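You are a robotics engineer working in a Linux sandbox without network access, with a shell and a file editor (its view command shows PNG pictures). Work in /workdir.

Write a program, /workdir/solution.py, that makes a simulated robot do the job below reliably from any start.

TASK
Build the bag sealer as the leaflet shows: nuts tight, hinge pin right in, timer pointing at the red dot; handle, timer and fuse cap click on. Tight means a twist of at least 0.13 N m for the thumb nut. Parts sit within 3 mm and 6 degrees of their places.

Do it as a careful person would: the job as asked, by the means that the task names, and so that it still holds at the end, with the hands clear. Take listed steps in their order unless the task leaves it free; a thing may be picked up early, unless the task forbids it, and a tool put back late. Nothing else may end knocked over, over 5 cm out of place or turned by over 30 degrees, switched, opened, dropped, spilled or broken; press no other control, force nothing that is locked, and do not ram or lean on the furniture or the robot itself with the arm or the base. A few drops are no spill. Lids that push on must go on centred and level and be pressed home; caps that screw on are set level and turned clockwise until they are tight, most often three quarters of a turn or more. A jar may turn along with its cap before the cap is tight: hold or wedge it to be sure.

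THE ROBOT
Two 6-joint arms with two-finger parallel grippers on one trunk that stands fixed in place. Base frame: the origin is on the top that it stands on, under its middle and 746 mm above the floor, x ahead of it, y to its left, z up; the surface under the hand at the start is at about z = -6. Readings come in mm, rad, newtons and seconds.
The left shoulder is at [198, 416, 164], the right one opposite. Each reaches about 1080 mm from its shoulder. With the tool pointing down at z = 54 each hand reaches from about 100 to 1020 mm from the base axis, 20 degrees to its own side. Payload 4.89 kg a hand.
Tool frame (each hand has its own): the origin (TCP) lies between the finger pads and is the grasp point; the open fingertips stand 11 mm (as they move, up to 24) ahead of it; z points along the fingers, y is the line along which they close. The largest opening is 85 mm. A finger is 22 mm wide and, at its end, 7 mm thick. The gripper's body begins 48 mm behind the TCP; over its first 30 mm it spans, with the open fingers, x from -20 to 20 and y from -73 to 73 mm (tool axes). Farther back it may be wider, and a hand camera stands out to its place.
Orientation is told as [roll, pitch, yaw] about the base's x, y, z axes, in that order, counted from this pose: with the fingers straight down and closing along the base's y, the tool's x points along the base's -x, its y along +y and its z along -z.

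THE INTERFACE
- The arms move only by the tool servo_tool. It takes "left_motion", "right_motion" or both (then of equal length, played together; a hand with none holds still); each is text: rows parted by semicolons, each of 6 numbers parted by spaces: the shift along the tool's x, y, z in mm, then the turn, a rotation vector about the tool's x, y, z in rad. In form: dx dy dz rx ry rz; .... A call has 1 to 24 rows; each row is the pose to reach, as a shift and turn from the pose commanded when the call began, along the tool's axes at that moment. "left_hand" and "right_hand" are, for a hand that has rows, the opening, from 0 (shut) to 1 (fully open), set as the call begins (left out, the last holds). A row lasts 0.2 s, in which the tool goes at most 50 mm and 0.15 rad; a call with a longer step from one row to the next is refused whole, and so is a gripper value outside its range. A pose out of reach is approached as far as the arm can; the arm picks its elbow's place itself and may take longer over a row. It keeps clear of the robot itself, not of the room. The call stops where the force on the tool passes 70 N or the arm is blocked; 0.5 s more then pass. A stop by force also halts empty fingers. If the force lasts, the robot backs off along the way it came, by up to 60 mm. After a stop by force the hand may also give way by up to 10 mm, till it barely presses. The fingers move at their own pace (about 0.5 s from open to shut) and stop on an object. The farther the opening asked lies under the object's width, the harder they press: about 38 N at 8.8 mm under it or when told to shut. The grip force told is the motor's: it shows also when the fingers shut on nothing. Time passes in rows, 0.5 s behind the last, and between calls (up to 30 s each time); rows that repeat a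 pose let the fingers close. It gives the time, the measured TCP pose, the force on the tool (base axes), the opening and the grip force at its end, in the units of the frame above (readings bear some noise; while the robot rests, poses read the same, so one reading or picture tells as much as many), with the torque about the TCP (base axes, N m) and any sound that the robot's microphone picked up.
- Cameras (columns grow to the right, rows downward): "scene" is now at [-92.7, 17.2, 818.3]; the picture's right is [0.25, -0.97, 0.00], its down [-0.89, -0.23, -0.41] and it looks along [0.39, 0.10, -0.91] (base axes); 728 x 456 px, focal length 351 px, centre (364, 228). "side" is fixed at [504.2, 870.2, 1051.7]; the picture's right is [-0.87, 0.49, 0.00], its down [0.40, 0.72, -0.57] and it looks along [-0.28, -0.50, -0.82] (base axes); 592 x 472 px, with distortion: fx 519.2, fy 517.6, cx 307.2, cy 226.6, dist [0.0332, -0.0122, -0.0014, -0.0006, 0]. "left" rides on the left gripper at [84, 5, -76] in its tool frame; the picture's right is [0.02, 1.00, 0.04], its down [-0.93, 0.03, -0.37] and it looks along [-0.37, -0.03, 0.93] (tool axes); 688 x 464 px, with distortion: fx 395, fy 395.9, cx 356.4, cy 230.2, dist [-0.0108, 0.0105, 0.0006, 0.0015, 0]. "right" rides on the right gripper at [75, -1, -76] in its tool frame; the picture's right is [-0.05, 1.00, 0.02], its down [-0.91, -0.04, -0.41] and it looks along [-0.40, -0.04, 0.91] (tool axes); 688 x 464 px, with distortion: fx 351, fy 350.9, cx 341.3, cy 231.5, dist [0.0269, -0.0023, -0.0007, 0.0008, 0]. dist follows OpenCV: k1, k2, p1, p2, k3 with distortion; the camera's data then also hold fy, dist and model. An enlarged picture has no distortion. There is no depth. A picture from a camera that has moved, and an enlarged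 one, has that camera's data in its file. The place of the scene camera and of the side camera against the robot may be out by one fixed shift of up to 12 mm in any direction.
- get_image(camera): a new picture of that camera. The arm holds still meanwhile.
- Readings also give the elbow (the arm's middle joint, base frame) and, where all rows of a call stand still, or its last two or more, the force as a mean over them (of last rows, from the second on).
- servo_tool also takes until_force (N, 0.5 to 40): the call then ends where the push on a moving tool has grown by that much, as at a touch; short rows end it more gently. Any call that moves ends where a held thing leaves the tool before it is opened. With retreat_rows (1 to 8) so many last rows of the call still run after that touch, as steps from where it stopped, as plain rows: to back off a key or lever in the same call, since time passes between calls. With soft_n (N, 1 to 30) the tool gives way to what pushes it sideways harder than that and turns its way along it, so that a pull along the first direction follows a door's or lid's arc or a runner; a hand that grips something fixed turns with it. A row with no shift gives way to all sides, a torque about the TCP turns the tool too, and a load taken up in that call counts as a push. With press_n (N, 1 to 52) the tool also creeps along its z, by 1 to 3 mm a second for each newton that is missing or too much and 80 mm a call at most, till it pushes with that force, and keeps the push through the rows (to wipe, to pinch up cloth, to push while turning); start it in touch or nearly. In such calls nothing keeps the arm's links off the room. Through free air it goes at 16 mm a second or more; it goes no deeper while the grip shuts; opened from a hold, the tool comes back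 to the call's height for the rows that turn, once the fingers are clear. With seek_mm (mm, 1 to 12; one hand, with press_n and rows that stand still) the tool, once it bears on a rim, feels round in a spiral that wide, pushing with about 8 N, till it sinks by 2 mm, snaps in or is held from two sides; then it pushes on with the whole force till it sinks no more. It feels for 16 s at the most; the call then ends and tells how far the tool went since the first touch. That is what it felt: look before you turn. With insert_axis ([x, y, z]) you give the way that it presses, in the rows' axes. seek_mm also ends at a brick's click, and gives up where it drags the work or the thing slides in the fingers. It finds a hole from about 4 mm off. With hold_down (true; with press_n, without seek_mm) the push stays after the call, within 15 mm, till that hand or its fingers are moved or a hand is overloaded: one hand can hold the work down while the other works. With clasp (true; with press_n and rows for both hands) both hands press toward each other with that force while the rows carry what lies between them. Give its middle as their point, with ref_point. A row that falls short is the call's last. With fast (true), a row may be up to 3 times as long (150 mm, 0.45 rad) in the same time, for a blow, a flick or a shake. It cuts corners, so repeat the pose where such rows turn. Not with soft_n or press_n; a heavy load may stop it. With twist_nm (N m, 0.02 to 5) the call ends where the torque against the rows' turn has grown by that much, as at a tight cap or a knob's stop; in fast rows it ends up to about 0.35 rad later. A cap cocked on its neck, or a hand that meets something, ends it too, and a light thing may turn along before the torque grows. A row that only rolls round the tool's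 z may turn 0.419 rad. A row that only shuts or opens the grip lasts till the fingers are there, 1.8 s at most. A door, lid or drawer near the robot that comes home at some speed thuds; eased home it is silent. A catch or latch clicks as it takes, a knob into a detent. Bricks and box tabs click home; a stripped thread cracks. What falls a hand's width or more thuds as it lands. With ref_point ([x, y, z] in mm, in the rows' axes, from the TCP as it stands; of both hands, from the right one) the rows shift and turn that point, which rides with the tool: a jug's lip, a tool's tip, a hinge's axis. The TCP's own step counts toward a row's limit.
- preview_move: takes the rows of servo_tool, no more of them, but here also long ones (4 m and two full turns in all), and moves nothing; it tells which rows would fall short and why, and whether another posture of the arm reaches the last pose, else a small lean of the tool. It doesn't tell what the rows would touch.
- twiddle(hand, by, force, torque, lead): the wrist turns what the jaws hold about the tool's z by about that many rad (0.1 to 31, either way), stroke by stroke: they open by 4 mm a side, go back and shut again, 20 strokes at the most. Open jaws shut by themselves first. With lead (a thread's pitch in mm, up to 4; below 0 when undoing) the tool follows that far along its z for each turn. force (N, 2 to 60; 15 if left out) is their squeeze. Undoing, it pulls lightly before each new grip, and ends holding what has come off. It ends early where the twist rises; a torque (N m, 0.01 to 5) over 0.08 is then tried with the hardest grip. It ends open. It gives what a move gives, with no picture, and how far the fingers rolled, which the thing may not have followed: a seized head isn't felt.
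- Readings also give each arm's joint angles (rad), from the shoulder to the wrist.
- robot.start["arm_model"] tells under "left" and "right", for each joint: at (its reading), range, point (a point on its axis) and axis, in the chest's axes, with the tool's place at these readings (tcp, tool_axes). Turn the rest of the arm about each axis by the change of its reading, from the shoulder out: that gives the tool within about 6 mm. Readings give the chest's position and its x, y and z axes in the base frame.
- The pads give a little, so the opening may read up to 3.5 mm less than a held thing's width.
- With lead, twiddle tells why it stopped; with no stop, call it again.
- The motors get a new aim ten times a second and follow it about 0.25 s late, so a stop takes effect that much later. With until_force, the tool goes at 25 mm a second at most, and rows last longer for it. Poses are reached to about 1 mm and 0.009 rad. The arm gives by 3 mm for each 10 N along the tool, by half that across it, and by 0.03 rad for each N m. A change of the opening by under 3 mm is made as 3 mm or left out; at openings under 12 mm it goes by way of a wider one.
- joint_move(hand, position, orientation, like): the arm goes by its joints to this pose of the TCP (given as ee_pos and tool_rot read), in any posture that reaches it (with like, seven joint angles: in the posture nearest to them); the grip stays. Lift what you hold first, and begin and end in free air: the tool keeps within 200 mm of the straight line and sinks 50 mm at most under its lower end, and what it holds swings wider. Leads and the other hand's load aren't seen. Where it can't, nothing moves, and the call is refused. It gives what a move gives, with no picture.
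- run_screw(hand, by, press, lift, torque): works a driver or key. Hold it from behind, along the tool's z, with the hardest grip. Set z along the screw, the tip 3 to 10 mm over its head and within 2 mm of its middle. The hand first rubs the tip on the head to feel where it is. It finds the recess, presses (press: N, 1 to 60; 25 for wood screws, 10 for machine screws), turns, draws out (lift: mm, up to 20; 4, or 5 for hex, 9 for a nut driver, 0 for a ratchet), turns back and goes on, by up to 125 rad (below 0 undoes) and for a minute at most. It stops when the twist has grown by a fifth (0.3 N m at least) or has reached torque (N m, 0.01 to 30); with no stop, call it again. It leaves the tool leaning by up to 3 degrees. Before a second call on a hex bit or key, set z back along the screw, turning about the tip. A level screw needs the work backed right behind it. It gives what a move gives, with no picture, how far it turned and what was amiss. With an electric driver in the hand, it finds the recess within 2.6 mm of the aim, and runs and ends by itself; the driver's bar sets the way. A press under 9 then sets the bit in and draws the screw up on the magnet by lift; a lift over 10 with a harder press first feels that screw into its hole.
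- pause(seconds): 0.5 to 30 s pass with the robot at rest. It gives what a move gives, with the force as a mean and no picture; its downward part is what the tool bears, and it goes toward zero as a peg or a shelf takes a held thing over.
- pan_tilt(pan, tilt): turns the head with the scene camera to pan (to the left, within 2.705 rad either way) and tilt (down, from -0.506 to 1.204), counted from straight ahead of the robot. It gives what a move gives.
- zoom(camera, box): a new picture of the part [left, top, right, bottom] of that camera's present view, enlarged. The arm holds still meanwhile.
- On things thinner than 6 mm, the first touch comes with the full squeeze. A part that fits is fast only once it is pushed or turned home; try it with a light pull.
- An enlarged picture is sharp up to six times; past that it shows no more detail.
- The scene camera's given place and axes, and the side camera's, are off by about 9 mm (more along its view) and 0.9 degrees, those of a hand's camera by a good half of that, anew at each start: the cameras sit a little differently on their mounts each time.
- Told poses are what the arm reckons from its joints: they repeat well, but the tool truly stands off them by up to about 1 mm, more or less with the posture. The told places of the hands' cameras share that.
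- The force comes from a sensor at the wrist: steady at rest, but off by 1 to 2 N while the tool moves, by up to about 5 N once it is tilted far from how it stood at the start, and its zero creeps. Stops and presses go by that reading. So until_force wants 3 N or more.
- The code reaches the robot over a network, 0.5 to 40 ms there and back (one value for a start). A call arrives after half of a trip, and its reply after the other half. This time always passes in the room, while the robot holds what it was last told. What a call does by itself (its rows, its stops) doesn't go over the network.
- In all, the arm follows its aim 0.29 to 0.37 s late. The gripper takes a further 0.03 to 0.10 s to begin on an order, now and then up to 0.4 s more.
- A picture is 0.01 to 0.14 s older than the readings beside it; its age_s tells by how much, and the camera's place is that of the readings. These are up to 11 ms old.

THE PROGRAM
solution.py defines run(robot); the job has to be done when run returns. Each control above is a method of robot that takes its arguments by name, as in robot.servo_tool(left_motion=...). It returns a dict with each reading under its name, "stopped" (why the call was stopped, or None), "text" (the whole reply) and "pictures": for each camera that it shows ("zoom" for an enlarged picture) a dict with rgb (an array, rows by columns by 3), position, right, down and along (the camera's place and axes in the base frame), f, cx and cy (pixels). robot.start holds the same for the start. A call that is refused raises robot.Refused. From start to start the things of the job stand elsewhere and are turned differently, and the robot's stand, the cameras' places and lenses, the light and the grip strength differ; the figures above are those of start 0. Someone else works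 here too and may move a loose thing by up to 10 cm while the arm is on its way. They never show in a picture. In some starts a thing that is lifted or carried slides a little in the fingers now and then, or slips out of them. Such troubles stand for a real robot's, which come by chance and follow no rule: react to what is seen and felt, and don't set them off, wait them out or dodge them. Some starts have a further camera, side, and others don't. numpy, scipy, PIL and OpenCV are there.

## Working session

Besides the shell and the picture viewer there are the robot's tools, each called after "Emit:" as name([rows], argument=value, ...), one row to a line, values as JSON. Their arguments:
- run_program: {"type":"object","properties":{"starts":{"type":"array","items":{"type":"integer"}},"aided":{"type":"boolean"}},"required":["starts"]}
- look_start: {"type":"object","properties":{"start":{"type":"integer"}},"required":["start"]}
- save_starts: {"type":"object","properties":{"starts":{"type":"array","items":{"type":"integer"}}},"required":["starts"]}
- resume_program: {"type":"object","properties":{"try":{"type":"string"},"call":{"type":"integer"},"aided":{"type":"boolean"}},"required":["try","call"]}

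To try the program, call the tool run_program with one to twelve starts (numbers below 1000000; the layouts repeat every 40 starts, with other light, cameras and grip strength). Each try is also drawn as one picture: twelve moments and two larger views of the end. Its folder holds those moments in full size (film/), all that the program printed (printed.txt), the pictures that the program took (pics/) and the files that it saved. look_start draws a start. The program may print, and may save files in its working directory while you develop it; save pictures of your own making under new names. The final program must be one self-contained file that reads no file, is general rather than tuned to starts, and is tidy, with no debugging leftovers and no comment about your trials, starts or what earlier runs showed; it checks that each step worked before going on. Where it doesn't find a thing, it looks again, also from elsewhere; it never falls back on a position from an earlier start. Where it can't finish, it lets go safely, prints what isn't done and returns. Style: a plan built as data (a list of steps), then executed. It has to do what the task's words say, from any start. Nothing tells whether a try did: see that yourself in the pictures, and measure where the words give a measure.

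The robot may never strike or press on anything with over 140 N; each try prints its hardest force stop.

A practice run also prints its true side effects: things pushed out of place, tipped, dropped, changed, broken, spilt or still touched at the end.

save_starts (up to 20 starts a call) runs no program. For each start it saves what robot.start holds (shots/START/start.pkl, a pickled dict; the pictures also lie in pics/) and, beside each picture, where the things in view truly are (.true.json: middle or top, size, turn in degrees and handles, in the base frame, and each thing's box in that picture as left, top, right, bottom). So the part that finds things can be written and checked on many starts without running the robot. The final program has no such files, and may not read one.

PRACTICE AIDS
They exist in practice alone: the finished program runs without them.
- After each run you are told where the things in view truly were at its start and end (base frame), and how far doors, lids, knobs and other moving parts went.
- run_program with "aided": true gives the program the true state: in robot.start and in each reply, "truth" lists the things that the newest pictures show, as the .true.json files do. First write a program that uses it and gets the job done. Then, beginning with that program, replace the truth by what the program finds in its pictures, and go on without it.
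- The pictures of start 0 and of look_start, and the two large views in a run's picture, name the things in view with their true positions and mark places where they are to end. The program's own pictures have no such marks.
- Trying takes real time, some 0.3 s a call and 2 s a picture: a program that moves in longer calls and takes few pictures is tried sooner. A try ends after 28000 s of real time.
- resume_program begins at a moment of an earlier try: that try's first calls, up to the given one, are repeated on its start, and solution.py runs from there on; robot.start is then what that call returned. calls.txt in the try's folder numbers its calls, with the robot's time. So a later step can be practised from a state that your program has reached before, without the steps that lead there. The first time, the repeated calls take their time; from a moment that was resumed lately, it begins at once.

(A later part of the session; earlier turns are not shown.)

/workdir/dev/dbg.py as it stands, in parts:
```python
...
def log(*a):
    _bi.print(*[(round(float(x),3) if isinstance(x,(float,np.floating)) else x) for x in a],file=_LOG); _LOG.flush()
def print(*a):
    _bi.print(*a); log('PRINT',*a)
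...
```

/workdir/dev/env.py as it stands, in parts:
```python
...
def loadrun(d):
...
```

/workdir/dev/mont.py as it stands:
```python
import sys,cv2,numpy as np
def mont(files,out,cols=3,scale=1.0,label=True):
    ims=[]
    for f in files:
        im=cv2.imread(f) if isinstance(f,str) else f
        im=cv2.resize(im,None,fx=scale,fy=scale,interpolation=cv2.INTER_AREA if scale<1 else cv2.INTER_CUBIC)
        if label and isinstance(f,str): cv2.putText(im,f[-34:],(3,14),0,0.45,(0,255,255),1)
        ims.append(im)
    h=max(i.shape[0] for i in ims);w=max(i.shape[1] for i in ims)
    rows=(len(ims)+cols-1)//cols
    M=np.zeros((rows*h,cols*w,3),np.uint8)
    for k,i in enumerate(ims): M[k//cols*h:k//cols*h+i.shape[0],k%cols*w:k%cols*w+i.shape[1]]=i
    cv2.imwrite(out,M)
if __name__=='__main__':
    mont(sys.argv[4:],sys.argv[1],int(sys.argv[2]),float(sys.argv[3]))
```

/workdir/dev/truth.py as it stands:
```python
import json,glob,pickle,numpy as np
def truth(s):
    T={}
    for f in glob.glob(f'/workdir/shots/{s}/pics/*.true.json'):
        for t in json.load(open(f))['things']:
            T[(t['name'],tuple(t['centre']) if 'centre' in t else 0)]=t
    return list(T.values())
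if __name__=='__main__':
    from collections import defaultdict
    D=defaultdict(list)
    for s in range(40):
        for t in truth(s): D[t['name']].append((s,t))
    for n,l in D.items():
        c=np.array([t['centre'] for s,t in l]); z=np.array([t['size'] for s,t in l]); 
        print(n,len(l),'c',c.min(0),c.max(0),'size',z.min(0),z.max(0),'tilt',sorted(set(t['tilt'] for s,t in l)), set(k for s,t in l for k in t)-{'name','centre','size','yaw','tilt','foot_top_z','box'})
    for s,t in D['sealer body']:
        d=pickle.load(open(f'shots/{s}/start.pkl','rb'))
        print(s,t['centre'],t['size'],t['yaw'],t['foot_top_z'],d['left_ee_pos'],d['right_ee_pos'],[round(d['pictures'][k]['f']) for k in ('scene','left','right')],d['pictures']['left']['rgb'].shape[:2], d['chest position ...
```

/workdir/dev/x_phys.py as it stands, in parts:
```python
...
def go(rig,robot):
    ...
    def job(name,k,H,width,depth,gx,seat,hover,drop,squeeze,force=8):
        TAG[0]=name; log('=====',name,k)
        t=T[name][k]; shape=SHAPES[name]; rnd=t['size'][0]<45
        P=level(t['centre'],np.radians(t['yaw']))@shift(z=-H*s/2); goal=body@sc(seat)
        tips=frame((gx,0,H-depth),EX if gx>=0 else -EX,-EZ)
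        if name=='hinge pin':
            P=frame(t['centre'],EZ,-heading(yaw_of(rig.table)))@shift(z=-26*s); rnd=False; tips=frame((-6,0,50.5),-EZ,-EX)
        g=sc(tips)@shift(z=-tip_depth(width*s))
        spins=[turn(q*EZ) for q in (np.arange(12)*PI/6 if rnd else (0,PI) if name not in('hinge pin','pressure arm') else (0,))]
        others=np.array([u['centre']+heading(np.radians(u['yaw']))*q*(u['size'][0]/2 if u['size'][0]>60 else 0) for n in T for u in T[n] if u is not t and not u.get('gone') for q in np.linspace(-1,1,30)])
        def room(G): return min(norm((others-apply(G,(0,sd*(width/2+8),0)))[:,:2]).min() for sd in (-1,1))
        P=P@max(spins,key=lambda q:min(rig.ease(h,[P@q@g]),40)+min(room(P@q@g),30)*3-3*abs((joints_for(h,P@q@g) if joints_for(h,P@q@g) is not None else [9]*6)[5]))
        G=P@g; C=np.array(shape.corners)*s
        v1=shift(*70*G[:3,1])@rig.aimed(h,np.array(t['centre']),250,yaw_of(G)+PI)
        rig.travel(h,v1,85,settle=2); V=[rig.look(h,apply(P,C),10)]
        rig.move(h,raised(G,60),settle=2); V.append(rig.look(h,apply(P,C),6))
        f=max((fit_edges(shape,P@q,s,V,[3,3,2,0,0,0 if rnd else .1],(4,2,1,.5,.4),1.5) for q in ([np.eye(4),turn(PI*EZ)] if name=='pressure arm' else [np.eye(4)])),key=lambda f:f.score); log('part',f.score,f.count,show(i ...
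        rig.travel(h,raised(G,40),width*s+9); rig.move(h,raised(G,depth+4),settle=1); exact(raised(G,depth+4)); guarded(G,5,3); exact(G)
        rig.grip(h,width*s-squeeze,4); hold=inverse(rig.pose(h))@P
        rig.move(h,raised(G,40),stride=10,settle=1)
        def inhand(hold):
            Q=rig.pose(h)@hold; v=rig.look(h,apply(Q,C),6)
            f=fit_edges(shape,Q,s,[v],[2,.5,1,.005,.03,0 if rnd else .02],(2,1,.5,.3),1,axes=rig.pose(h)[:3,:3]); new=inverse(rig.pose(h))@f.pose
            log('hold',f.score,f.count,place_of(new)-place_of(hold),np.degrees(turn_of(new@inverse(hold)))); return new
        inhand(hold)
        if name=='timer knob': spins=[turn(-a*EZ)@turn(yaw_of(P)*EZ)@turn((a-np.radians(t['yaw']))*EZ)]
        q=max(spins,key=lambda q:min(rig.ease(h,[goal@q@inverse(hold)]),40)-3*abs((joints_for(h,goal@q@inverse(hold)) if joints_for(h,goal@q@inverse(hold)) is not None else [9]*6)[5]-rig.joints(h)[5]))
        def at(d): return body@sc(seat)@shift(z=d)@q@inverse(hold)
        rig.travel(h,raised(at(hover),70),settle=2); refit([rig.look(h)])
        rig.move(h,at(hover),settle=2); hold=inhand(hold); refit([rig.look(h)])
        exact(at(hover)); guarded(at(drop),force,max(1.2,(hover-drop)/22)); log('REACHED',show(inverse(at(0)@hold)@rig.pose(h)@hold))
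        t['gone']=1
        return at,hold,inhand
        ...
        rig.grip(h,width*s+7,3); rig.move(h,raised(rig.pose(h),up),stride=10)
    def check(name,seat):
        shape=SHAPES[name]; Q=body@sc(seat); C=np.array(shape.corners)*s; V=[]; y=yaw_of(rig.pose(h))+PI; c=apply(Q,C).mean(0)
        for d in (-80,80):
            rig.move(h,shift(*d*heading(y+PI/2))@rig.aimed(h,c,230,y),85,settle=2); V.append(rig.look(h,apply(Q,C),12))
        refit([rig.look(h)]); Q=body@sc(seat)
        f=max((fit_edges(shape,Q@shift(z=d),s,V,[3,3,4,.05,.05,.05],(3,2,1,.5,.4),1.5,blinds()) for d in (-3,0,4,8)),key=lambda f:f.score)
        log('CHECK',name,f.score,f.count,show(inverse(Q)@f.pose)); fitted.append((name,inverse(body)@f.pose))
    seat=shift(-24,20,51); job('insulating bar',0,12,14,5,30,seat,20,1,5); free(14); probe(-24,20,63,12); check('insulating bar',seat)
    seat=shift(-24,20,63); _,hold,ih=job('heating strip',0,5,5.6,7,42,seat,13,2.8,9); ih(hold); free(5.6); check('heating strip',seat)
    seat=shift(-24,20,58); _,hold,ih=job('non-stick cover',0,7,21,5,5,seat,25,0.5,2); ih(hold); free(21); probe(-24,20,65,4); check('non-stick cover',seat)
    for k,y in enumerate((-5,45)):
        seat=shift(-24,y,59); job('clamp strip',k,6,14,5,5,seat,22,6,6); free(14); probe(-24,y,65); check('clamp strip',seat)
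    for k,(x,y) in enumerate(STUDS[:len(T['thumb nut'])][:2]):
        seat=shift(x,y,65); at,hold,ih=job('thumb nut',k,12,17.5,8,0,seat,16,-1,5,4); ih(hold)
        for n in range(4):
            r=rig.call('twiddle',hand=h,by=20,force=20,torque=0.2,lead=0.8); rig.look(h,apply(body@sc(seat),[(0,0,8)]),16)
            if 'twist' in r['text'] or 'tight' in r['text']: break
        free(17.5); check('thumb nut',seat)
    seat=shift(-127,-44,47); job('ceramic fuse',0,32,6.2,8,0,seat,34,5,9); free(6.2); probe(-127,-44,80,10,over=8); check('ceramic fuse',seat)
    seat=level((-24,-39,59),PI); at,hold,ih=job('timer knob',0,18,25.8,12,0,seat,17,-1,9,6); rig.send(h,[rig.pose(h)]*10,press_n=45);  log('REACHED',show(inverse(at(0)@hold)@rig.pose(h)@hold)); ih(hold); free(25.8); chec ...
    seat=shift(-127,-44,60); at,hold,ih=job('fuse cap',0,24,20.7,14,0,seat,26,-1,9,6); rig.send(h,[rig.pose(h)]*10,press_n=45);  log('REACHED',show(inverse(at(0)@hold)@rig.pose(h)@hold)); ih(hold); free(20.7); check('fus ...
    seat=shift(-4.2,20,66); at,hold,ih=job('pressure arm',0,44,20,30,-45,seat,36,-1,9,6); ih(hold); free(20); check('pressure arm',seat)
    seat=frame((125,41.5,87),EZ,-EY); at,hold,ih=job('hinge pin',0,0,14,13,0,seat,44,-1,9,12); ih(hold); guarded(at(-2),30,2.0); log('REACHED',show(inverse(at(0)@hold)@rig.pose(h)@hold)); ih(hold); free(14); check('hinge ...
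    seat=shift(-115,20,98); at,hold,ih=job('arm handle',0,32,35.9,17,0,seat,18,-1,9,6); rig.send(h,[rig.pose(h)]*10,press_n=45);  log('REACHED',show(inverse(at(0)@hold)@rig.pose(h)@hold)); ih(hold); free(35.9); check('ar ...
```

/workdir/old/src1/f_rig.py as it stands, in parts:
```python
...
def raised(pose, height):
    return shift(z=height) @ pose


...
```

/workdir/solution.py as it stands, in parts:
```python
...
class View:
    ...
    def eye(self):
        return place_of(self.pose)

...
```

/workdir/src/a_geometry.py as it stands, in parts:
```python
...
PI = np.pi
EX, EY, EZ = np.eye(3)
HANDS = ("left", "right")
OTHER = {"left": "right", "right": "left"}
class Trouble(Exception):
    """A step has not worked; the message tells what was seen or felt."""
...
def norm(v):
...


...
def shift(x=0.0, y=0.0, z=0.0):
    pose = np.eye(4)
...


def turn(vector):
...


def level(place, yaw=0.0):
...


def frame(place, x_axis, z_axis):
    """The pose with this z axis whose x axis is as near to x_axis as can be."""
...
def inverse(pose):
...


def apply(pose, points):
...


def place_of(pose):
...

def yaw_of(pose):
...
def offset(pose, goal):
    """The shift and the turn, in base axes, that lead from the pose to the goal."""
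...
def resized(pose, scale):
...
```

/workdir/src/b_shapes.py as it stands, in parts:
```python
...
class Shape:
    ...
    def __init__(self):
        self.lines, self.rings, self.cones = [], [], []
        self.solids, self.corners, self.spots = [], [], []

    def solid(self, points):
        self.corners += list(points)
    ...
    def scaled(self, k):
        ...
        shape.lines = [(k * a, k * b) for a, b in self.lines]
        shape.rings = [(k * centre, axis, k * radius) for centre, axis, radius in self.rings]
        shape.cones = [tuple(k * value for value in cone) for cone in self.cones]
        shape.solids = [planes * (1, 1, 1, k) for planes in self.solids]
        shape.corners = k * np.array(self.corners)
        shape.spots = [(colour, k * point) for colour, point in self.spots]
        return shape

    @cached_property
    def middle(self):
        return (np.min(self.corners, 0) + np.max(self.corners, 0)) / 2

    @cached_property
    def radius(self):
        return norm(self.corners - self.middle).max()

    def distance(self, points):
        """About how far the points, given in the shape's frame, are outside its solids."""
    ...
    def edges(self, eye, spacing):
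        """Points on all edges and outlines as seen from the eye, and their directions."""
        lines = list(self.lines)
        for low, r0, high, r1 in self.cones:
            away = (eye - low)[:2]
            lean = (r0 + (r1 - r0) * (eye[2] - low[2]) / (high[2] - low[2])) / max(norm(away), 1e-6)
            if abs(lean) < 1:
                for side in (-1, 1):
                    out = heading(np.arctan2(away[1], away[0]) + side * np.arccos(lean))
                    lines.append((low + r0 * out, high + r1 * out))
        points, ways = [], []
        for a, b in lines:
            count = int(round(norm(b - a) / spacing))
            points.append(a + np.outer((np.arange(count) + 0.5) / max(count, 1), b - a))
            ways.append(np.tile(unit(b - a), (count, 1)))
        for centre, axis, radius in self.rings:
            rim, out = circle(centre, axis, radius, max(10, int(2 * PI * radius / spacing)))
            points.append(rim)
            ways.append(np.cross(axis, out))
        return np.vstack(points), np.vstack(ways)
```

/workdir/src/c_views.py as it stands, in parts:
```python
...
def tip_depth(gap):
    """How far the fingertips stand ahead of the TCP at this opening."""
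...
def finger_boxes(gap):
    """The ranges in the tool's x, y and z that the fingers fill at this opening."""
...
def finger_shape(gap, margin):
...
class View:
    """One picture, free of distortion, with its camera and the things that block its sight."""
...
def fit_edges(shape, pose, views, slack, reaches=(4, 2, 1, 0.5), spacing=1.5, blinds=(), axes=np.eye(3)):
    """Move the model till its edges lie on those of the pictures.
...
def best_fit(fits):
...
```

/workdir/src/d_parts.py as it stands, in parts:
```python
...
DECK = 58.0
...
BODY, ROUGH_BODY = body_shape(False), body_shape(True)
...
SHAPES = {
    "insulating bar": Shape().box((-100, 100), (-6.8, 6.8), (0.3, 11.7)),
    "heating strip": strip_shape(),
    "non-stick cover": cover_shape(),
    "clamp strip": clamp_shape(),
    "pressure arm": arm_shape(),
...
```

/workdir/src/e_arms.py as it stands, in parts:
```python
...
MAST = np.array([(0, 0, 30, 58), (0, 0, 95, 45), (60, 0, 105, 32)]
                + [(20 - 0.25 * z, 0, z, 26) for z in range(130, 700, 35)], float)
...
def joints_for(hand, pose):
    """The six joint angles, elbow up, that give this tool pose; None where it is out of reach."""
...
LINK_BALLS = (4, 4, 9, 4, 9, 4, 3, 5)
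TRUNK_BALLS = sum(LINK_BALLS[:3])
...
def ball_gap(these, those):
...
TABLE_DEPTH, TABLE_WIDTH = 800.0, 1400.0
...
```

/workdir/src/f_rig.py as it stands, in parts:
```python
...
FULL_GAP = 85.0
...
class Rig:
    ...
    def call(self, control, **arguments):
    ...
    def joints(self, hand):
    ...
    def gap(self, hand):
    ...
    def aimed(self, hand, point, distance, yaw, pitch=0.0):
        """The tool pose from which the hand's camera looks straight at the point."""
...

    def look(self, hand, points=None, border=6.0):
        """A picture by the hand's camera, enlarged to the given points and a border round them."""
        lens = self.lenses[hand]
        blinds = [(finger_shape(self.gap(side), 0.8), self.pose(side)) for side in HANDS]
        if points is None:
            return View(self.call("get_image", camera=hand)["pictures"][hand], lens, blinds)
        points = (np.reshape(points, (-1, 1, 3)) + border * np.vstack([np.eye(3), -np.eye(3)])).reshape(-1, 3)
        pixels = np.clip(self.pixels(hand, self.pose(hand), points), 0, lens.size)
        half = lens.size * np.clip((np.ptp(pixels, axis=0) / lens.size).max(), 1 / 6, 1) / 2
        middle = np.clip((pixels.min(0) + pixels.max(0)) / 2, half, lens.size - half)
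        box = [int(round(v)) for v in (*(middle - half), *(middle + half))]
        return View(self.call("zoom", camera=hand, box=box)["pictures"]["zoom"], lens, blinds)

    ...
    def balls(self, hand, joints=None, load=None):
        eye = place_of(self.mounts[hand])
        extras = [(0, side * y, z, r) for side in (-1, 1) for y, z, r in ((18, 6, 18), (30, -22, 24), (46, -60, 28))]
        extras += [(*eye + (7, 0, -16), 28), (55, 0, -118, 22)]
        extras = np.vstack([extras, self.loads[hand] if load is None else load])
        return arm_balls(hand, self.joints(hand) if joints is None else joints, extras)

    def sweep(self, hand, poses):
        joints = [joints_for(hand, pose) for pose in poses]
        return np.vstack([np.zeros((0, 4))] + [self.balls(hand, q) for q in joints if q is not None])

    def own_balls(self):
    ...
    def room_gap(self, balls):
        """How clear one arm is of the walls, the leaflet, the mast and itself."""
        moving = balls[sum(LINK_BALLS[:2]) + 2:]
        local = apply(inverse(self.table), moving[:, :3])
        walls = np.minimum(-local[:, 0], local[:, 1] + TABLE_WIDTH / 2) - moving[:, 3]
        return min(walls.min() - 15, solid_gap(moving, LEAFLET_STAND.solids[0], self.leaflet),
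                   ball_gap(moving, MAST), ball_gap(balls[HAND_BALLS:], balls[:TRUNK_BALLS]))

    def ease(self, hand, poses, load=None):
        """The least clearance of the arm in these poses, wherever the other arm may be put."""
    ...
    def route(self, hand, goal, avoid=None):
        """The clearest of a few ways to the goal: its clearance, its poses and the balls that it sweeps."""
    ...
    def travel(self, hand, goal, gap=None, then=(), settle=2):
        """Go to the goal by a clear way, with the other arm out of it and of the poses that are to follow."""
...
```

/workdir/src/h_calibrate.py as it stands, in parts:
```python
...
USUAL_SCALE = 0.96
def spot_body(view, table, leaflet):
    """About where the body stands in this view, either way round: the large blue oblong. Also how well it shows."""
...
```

View /workdir/pics/m1.png

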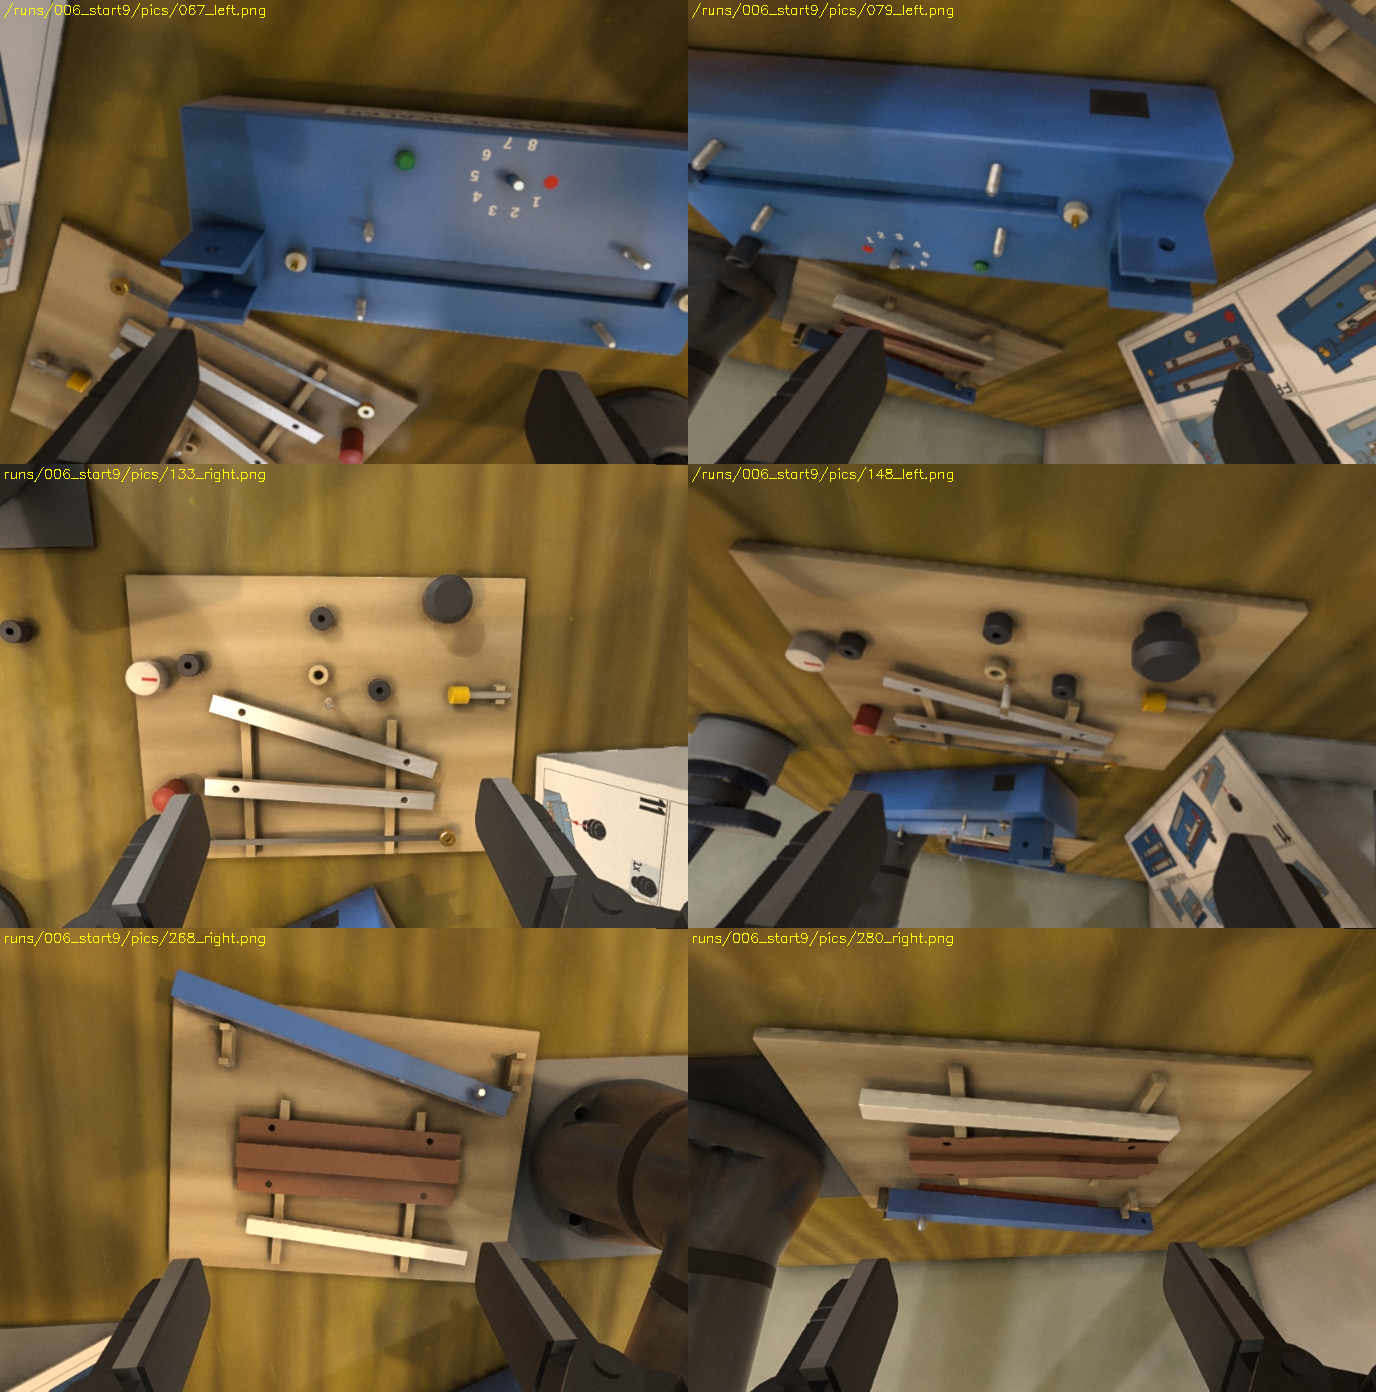

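```bash
cd /workdir/dev; python3 -c "
exec(open('env.py').read())
m=loadrun('007_start20'); M=m['meta']
idx=[i for i,x in enumerate(M) if x['tag']=='non-stick cover']; print(idx)
mont([M[i]['file'] for i in idx][1:10],'/workdir/pics/m3.png',3,0.65)
"
```

```text
[34, 35, 36, 37, 38, 39, 40, 41, 42, 43]
```

View /workdir/pics/m3.png

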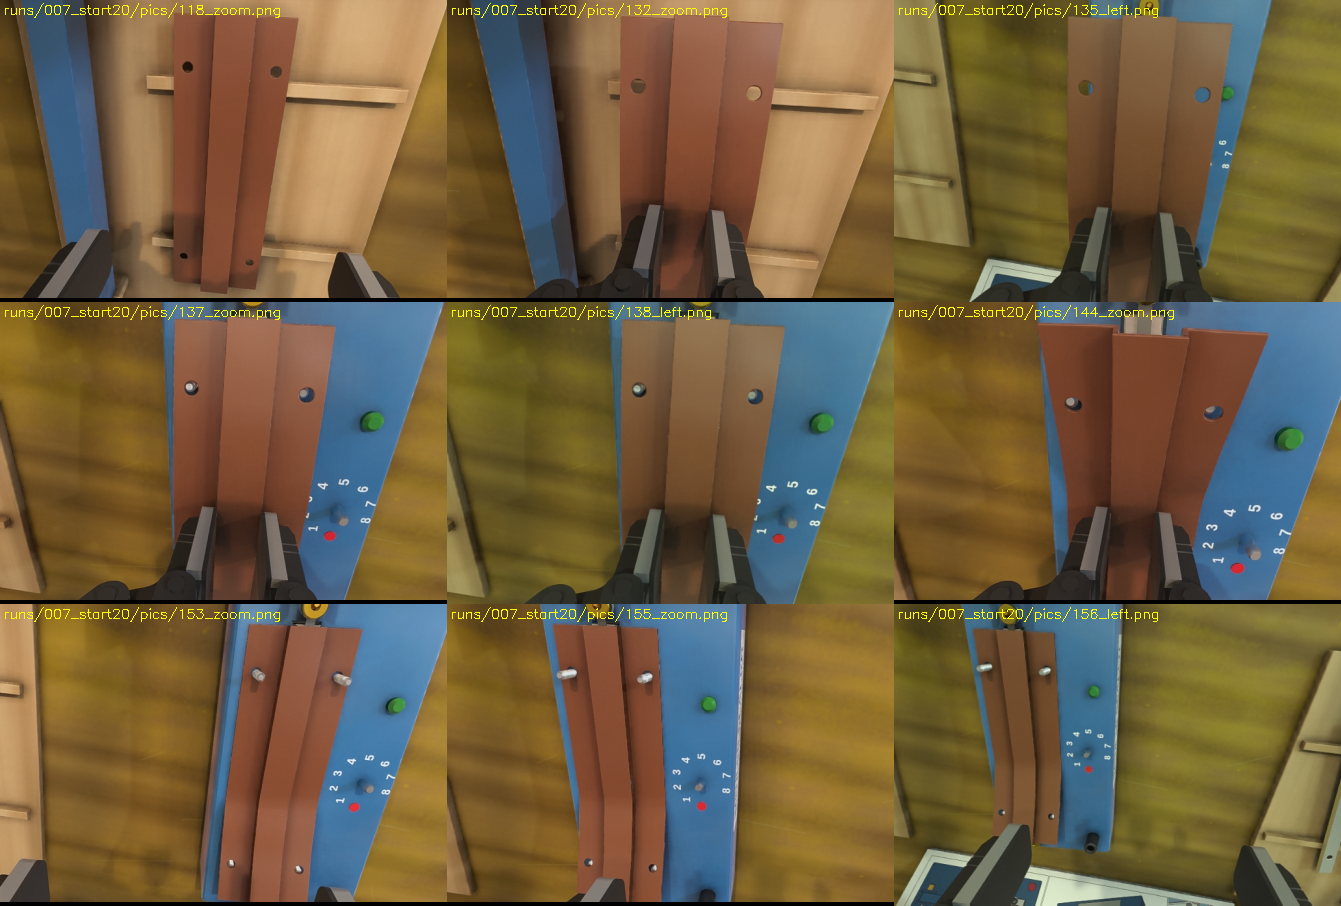

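```bash
cd /workdir; python3 - <<'EOF'
p='src/b_shapes.py'; s=open(p).read()
s=s.replace('''        self.solids, self.corners, self.spots = [], [], []
''','''        self.solids, self.corners, self.spots = [], [], []
        self.window = (-np.inf, np.inf)
''')
s=s.replace('''    @cached_property
    def middle(self):''','''    def piece(self, low, high):
        """The same shape, of whose edges only those between these x count."""
        shape = self.scaled(1.0)
        shape.window = low, high
        shape.corners[:, 0] = np.clip(shape.corners[:, 0], low, high)
        return shape

    @cached_property
    def middle(self):''')
s=s.replace('''        return np.vstack(points), np.vstack(ways)''','''        points, ways = np.vstack(points), np.vstack(ways)
        kept = (points[:, 0] >= self.window[0]) & (points[:, 0] <= self.window[1])
        return points[kept], ways[kept]''')
open(p,'w').write(s)

p='src/f_rig.py'; s=open(p).read()
s=s.replace('''        walls = np.minimum(-local[:, 0], local[:, 1] + TABLE_WIDTH / 2) - moving[:, 3]
        return min(walls.min() - 15,''','''        walls = np.minimum(-local[:, 0], local[:, 1] + TABLE_WIDTH / 2) - moving[:, 3]
        links = balls[TRUNK_BALLS:sum(LINK_BALLS)]
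        return min(walls.min() - 15, (links[:, 2] - links[:, 3]).min() - self.table[2, 3] - 15, ball_gap(links, self.clutter),
                  ''')
s=s.replace('How clear one arm is of the walls, the leaflet, the mast and itself.','How clear one arm is of the walls, the leaflet, the mast and itself, and its links of the table.')
s=s.replace('''        blinds = [(finger_shape(self.gap(side), 0.8), self.pose(side)) for side in HANDS]
        if points is None:
            return View(self.call("get_image", camera=hand)["pictures"][hand], lens, blinds)
''','''        blinds = [(finger_shape(self.gap(side), 0.8), self.pose(side)) for side in HANDS]
        balls = self.bulk(OTHER[hand])
        if points is None:
            return View(self.call("get_image", camera=hand)["pictures"][hand], lens, blinds, balls)
''')
s=s.replace('''["pictures"]["zoom"], lens, blinds)''','''["pictures"]["zoom"], lens, blinds, balls)''')
s=s.replace('''        extras = [(0, side * y, z, r) for side in (-1, 1) for y, z, r in ((18, 6, 18), (30, -22, 24), (46, -60, 28))]
''','''        extras = [(0, side * y, z, r) for y, z, r in ((18, 6, 18), (30, -22, 24), (46, -60, 28)) for side in (-1, 1)]
''')
s=s.replace('''    def sweep(self, hand, poses):''','''    def bulk(self, hand, joints=None):
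        """The balls of the mast and of this arm without its fingers: what blocks the other hand's sight."""
        balls = self.balls(hand, joints, np.zeros((0, 4)))
        return np.vstack([MAST, np.delete(balls, sum(LINK_BALLS) + np.arange(4), 0)])

    def sweep(self, hand, poses):''')
s=s.replace('''    def look(self, hand, points=None, border=6.0):''','''    def frames(self, hand, pose, points):
        """Which points would be in the picture from this tool pose."""
        pixels = self.pixels(hand, pose, points)
        return ((pixels > 8) & (pixels < self.lenses[hand].size - 8)).all(1)

    def look(self, hand, points=None, border=6.0):''')
open(p,'w').write(s)
EOF
cat > src/g_bench.py <<'EOF'
# ---------------------------------------------------------------- how the parts can be held

@dataclass(eq=False)
class Grasp:
    pose: np.ndarray        # of the tool, in the part's frame
    width: float
    cost: float


@dataclass(eq=False)
class Kind:
    name: str
    shape: Shape
    grasps: list
    twins: list             # the turns of its own frame that leave it the same
    foci: np.ndarray        # the places where it meets the body, to be looked at closely
    pieces: list            # the stretches that are stiff in themselves
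    round: bool
    squeeze: float          # how far under its width the fingers are told to go


SPINS = [turn(angle * EZ) for angle in np.arange(24) * PI / 12]


def grasps_at(tips, back, across, width, cost):
    """The two grasps, with the camera on either side, whose fingers end at tips and close along across."""
    place = np.asarray(tips, float) + tip_depth(width) * back
    return [Grasp(frame(place, side * np.cross(across, back), -back), width, cost) for side in (1, -1)]


def long_grasps(k, middle, width, depths):
    """Grasps from above, near the middle of a long part; depths are (height of the fingertips, cost)."""
    return [grasp for x in (0, -14, 14, -28, 28) for z, cost in depths
            for grasp in grasps_at((k * middle + x, 0, z), EZ, EY, k * width, cost + abs(x) / 3)]


def side_grasps(k, middle, half_width, height):
    """Grasps of a long part that lies on its side."""
    return [grasp for x in (-28, 28) for side in (-1, 1)
            for grasp in grasps_at((k * middle + x, side * (2 - k * half_width), k * height / 2), side * EY, EZ, k * height, 0)]


def round_grasps(k, radius, low, high, centre, usual=0):
    """Grasps of a round part by its band from low to high, from all slopes, with the fingertips within its radius."""
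    radius, band, grasps = k * radius, k * np.linspace(low, high, 60), []
    for degrees in range(0, 181, 15):
        sin, cos = np.sin(np.radians(degrees)), np.cos(np.radians(degrees))
        beyond = min(radius - 1.3 - 11 * abs(cos), 5) if 20 < degrees < 160 else 0.0
        for z in np.arange(-7.5, band[-1] + 12, 1.5):
            depth, aside = beyond * sin + (band - z) * cos, beyond * cos - (band - z) * sin
            held = band[(depth > 0) & (np.abs(aside) < 10.5)]
            if len(held) and np.ptp(held) > 3.8 and depth.max() < 24:
                cost = (0.1 * abs(degrees - usual) + max(min(np.ptp(band), 11) - np.ptp(held), 0)
                        + 0.1 * abs(held.mean() - k * centre) + 0.1 * abs(depth.max() - 15))
                grasps += grasps_at((-beyond, 0, z), np.array([sin, 0, cos]), EY, 2 * radius, cost)
    return grasps


def catalogue(k):
    """The kinds of parts, for a set of k times the usual size."""
    same, either_way = [np.eye(4)], [np.eye(4), turn(PI * EZ)]
    any_face = either_way + [turn(PI * EX), turn(PI * EY)]
    eyelets = [grasp for x in (-110, 110) for grasp in grasps_at((k * x, 0, 1.2), EZ, EY, k * 13.7, 30)]
    rows = [
        ("insulating bar", long_grasps(k, 0, 13.6, [(3, 0), (8, 9)]) + side_grasps(k, 0, 6.8, 11.7), any_face, (-85, 85)),
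        ("heating strip", long_grasps(k, 0, 5.6, [(-1.7, 0)]) + eyelets, either_way, (-110, 110)),
        ("non-stick cover", long_grasps(k, 0, 21, [(2, 0)]), either_way, (-70, 70)),
        ("clamp strip", long_grasps(k, 0, 13.8, [(0, 0), (1.3, 2)]), any_face, (-75, 75)),
        ("pressure arm", long_grasps(k, -3, 19.8, [(12, 0)]) + side_grasps(k, -3, 9.9, 31.8), same, (-115, 120)),
        ("thumb nut", round_grasps(k, 8.75, 0.5, 11.5, 6), SPINS, (0,)),
        ("ceramic fuse", round_grasps(k, 3.05, 0.5, 31.5, 16), SPINS, (0,)),
        ("timer knob", round_grasps(k, 12.9, 0.5, 16, 8), same, (0,)),
        ("fuse cap", round_grasps(k, 10.35, 0.5, 22, 13), SPINS, (0,)),
        ("hinge pin", round_grasps(k, 7, 38.5, 51, 36, usual=90), SPINS, (0,)),
        ("arm handle", round_grasps(k, 17.95, 17, 26.6, 19), SPINS, (0,)),
    ]
    kinds = {}
    for name, grasps, twins, foci in rows:
        shape, limp = SHAPES[name].scaled(k), name == "non-stick cover"
        pieces = [shape.piece(k * low, k * high) for low, high in ((-99, -42), (-25, 25), (42, 99))] if limp else [shape]
        kinds[name] = Kind(name, shape, grasps, twins, np.array([(k * x, 0, shape.middle[2]) for x in foci]), pieces,
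                           len(foci) == 1, 2.5 if limp else 9.0)
    return kinds


@lru_cache(maxsize=None)
def hand_points(gap):
    """Points all over the fingers and the gripper's body, in the tool's frame."""
    points = [(x, y, -48) for x in (-20, 20) for y in np.linspace(-1, 1, 9) * (gap / 5 + 56)]
    for box in finger_boxes(gap):
        step = 3.7 if box[0, 1] < 15 else 10
        xs, ys = (np.linspace(low, high, int((high - low) / step) + 2) for low, high in box[:2])
        points += [(x, y, box[2, 1] - z) for x in xs for y in ys for z in (0, 5, 12, 24)
                   if z == 0 or x in box[0] or y in box[1]]
    return np.array(points + [(x, y, -55) for x in (65, 90, 115) for y in (-28, 0, 28)], float)


def clearance(points, things, enough=5.0):
    """How near the points come to the things (shape, pose)."""
    least = enough
    for shape, pose in things:
        local = apply(inverse(pose), points)
        near = (np.abs(local - shape.middle) < np.ptp(shape.corners, axis=0) / 2 + enough).all(1)
        if near.any():
            least = min(least, shape.distance(local[near]).min())
    return least


# ---------------------------------------------------------------- what is where

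@dataclass(eq=False)
class Part:
    kind: Kind
    local: np.ndarray       # its pose on what carries it
    carrier: str = "table"  # "table" while it lies loose, a hand, or "body" once it is fitted
    shunned: list = field(default_factory=list)     # tool poses in which the fingers could not take it


class Bench:
    """The body and the parts, as last seen."""

    def __init__(self, rig, body, scale):
        self.rig, self.body, self.scale = rig, body, scale
        self.shape, self.rough_shape = BODY.scaled(scale), ROUGH_BODY.scaled(scale)
        self.kinds, self.parts = catalogue(scale), []
        self.refresh()

    @property
    def height(self):
        """Of the table's top."""
        return self.body[2, 3]

    def on_body(self, points):
        return apply(self.body, self.scale * np.asarray(points, float))

    def seat(self, step):
        return self.body @ resized(step.seat, self.scale)

    def carrier_pose(self, carrier):
        return self.rig.pose(carrier) if carrier in HANDS else self.body if carrier == "body" else np.eye(4)

    def pose(self, part):
        return self.carrier_pose(part.carrier) @ part.local

    def put(self, part, pose, carrier=None):
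        part.carrier = carrier or part.carrier
        part.local = inverse(self.carrier_pose(part.carrier)) @ pose
        if part not in self.parts:
            self.parts.append(part)
        self.refresh()

    def forget(self, part):
        self.parts = [other for other in self.parts if other is not part]
        self.refresh()

    def held(self, hand):
        return next((part for part in self.parts if part.carrier == hand), None)

    def things(self, but=None):
        """The body and all known parts, as (shape, pose)."""
        return [(self.shape, self.body)] + [(part.kind.shape, self.pose(part)) for part in self.parts if part is not but]

    def refresh(self):
        """Tell the arms what they carry and what stands in their way."""
        body = [(x, y, 35, 48) for x in range(-120, 121, 40) for y in (-30, 30)] + [(125, 20, 85, 30)]
        clutter = [np.c_[self.on_body(np.array(body)[:, :3]), np.array(body)[:, 3]]]
        self.rig.loads = {hand: np.zeros((0, 4)) for hand in HANDS}
        for part in self.parts:
            balls = part.kind.shape.balls()
            if part.carrier in HANDS:
                self.rig.loads[part.carrier] = np.c_[apply(part.local, balls[:, :3]), balls[:, 3]]
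            else:
                clutter.append(np.c_[apply(self.pose(part), balls[:, :3]), balls[:, 3]])
        self.rig.clutter = np.vstack(clutter)
EOF
cat >> src/h_calibrate.py <<'EOF'


def easy_view(rig, hand, point, distance, yaw, pitch):
    """A tool pose that looks at the point from about this side, or None."""
    for aside in (0, 0.3, -0.3, 0.6, -0.6, 0.9, -0.9):
        pose = rig.aimed(hand, point, distance, yaw + aside, pitch)
        if rig.ease(hand, [pose]) > 15 and rig.route(hand, pose)[0] >= 0:
            return pose
    return None


def fit_body_roughly(bench, view, guess):
    """The body in this picture, from a guess that may be well off and the wrong way round."""
    fits = []
    for start in (guess, guess @ turn(PI * EZ)):
        fitted = [(part.kind.shape, part.local) for part in bench.parts if part.carrier == "body"]
        pose = fit_edges(bench.rough_shape, start, [view], (20, 20, 20, 0.01, 0.01, 0.2), (14, 10, 7, 5, 3, 2), 4,
                         [(shape, start @ local) for shape, local in fitted]).pose
        fits.append(fit_edges(bench.shape, pose, [view], (9, 9, 9, 0.02, 0.02, 0.05), (4, 3, 2, 1, 0.5), 1.5,
                              [(shape, pose @ local) for shape, local in fitted]))
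    return best_fit(fits)


def find_body(bench, hand):
    """Look for the body with the hand's camera: where it was, else where the head's camera shows it."""
    rig = bench.rig
    for side in (PI / 2, -PI / 2, 0, PI):
        pose = easy_view(rig, hand, bench.on_body((0, 0, DECK)), 330, yaw_of(bench.body) + side, 0.1)
        if pose is None:
            continue
        rig.travel(hand, pose, FULL_GAP)
        view = rig.look(hand)
        fit = fit_body_roughly(bench, view, spot_body(view, rig.table, rig.leaflet).pose)
        log("find_body", hand, fit.score, fit.count)  # DEV
        if fit.score > 0.35 and fit.count > 150:
            return fit.pose
        scene = View(rig.call("get_image", camera="scene")["pictures"]["scene"], rig.lenses["scene"], balls=rig.own_balls())
        bench.body = max((spot_body(v, rig.table, rig.leaflet) for v in (view, scene)), key=lambda spot: spot.score).pose
        bench.refresh()
    raise Trouble("the sealer's body was not found")


STATIONS = [(0, 330, -PI / 2, 0.35), (40, 230, -PI / 2, -0.5), (40, 220, 0, -0.35), (40, 230, PI / 2, 0), (-40, 200, PI, 0)]
SPARE_STATIONS = [(0, 250, PI / 2, -0.45), (0, 320, PI / 2, 0.3), (0, 230, -PI / 2, 0), (0, 240, PI, -0.4), (0, 300, 0, 0.2)]
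LANDMARKS = np.array([(-94, 20, 65), (46, -5, 65), (125, 20, 90), (-24, -39, 60), (86, 20, 65)], float)


def sight_body(bench, hand):
    """The camera's told pose and the body's landmarks as it sees them from here; None if they show badly."""
    view = bench.rig.look(hand)
    pose = fit_edges(bench.rough_shape, bench.body, [view], (20, 20, 20, 0.01, 0.01, 0.2), (14, 10, 7, 5, 3, 2), 4).pose
    views = [bench.rig.look(hand, apply(pose, bench.scale * np.array(point)), 48) for point in ((-80, 0, 65), (90, 10, 75))]
    fit = fit_edges(bench.shape, pose, views, (9, 9, 9, 0.03, 0.03, 0.03), (3, 2, 1, 0.5, 0.4, 0.4))
    log("station", hand, fit.score, fit.count)  # DEV
    return (view.told, apply(inverse(view.pose) @ fit.pose, bench.scale * LANDMARKS)) if fit.score > 0.4 else None


def solve_camera(bench, sightings):
    """The camera's seat, the body's pose and its scale that make all sightings agree, and how far each is off."""
    def unpack(x):
        return shift(*x[:3]) @ turn(x[3:6]), level(place_of(bench.body) + x[6:9], yaw_of(bench.body) + x[9]), 1 + x[10]

    def misses(x):
        error, body, size = unpack(x)
        return np.ravel([apply(told @ error, size * seen) - apply(body, size * bench.scale * LANDMARKS)
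                         for told, seen in sightings])

    result = least_squares(misses, np.zeros(11))
    error, body, size = unpack(result.x)
    return error, body, size * bench.scale, np.sqrt((result.fun.reshape(len(sightings), -1) ** 2).mean(1))


def calibrate(bench, hand):
    """Find how the hand's camera truly sits by looking at the body from all sides; gives the body's pose and scale."""
    rig = bench.rig
    for _ in range(3):
        bench.body = find_body(bench, hand)
        bench.refresh()
        sightings = []
        for stations in (STATIONS, SPARE_STATIONS):
            poses = [easy_view(rig, hand, bench.on_body((x, 0, 60)), distance, yaw_of(bench.body) + yaw, pitch)
                     for x, distance, yaw, pitch in stations]
            for pose in sorted((pose for pose in poses if pose is not None), key=lambda pose: joints_for(hand, pose)[5],
                               reverse=bool(rig.joints(hand)[5] > 0)):
                rig.travel(hand, pose)
                sightings += filter(None, [sight_body(bench, hand)])
                if len(sightings) >= len(STATIONS):
                    error, body, scale, misses = solve_camera(bench, sightings)
                    log("cal", hand, place_of(error), scale, place_of(body), yaw_of(body), misses)  # DEV
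                    if misses.max() < 0.33:
                        rig.lenses[hand].error = error
                        return body, scale
                    del sightings[misses.argmax()]
    raise Trouble(f"the {hand} camera's views of the body do not agree")


def set_up(rig):
    """Find the body and its size, and bring both hand cameras and both arms into agreement on it."""
    bench = Bench(rig, spot_body(rig.scene, rig.table, rig.leaflet).pose, USUAL_SCALE)
    (body, scale), (left_body, left_scale) = calibrate(bench, "right"), calibrate(bench, "left")
    bench = Bench(rig, body, (scale + left_scale) / 2)
    bench.body = raised(body, DECK * (scale - bench.scale))
    left_body = raised(left_body, DECK * (left_scale - bench.scale))
    if norm(offset(left_body, bench.body) * (1, 1, 1, 150, 150, 150)) < 3:
        rig.lenses["left"].base = shift(*place_of(bench.body) - place_of(left_body))
        rig.aims["left"] = rig.lenses["left"].base @ rig.aims["left"]
    else:
        bench.body = left_body
    rig.table[2, 3] = bench.height
    bench.refresh()
    return bench
EOF
```

```text
(no output)
```

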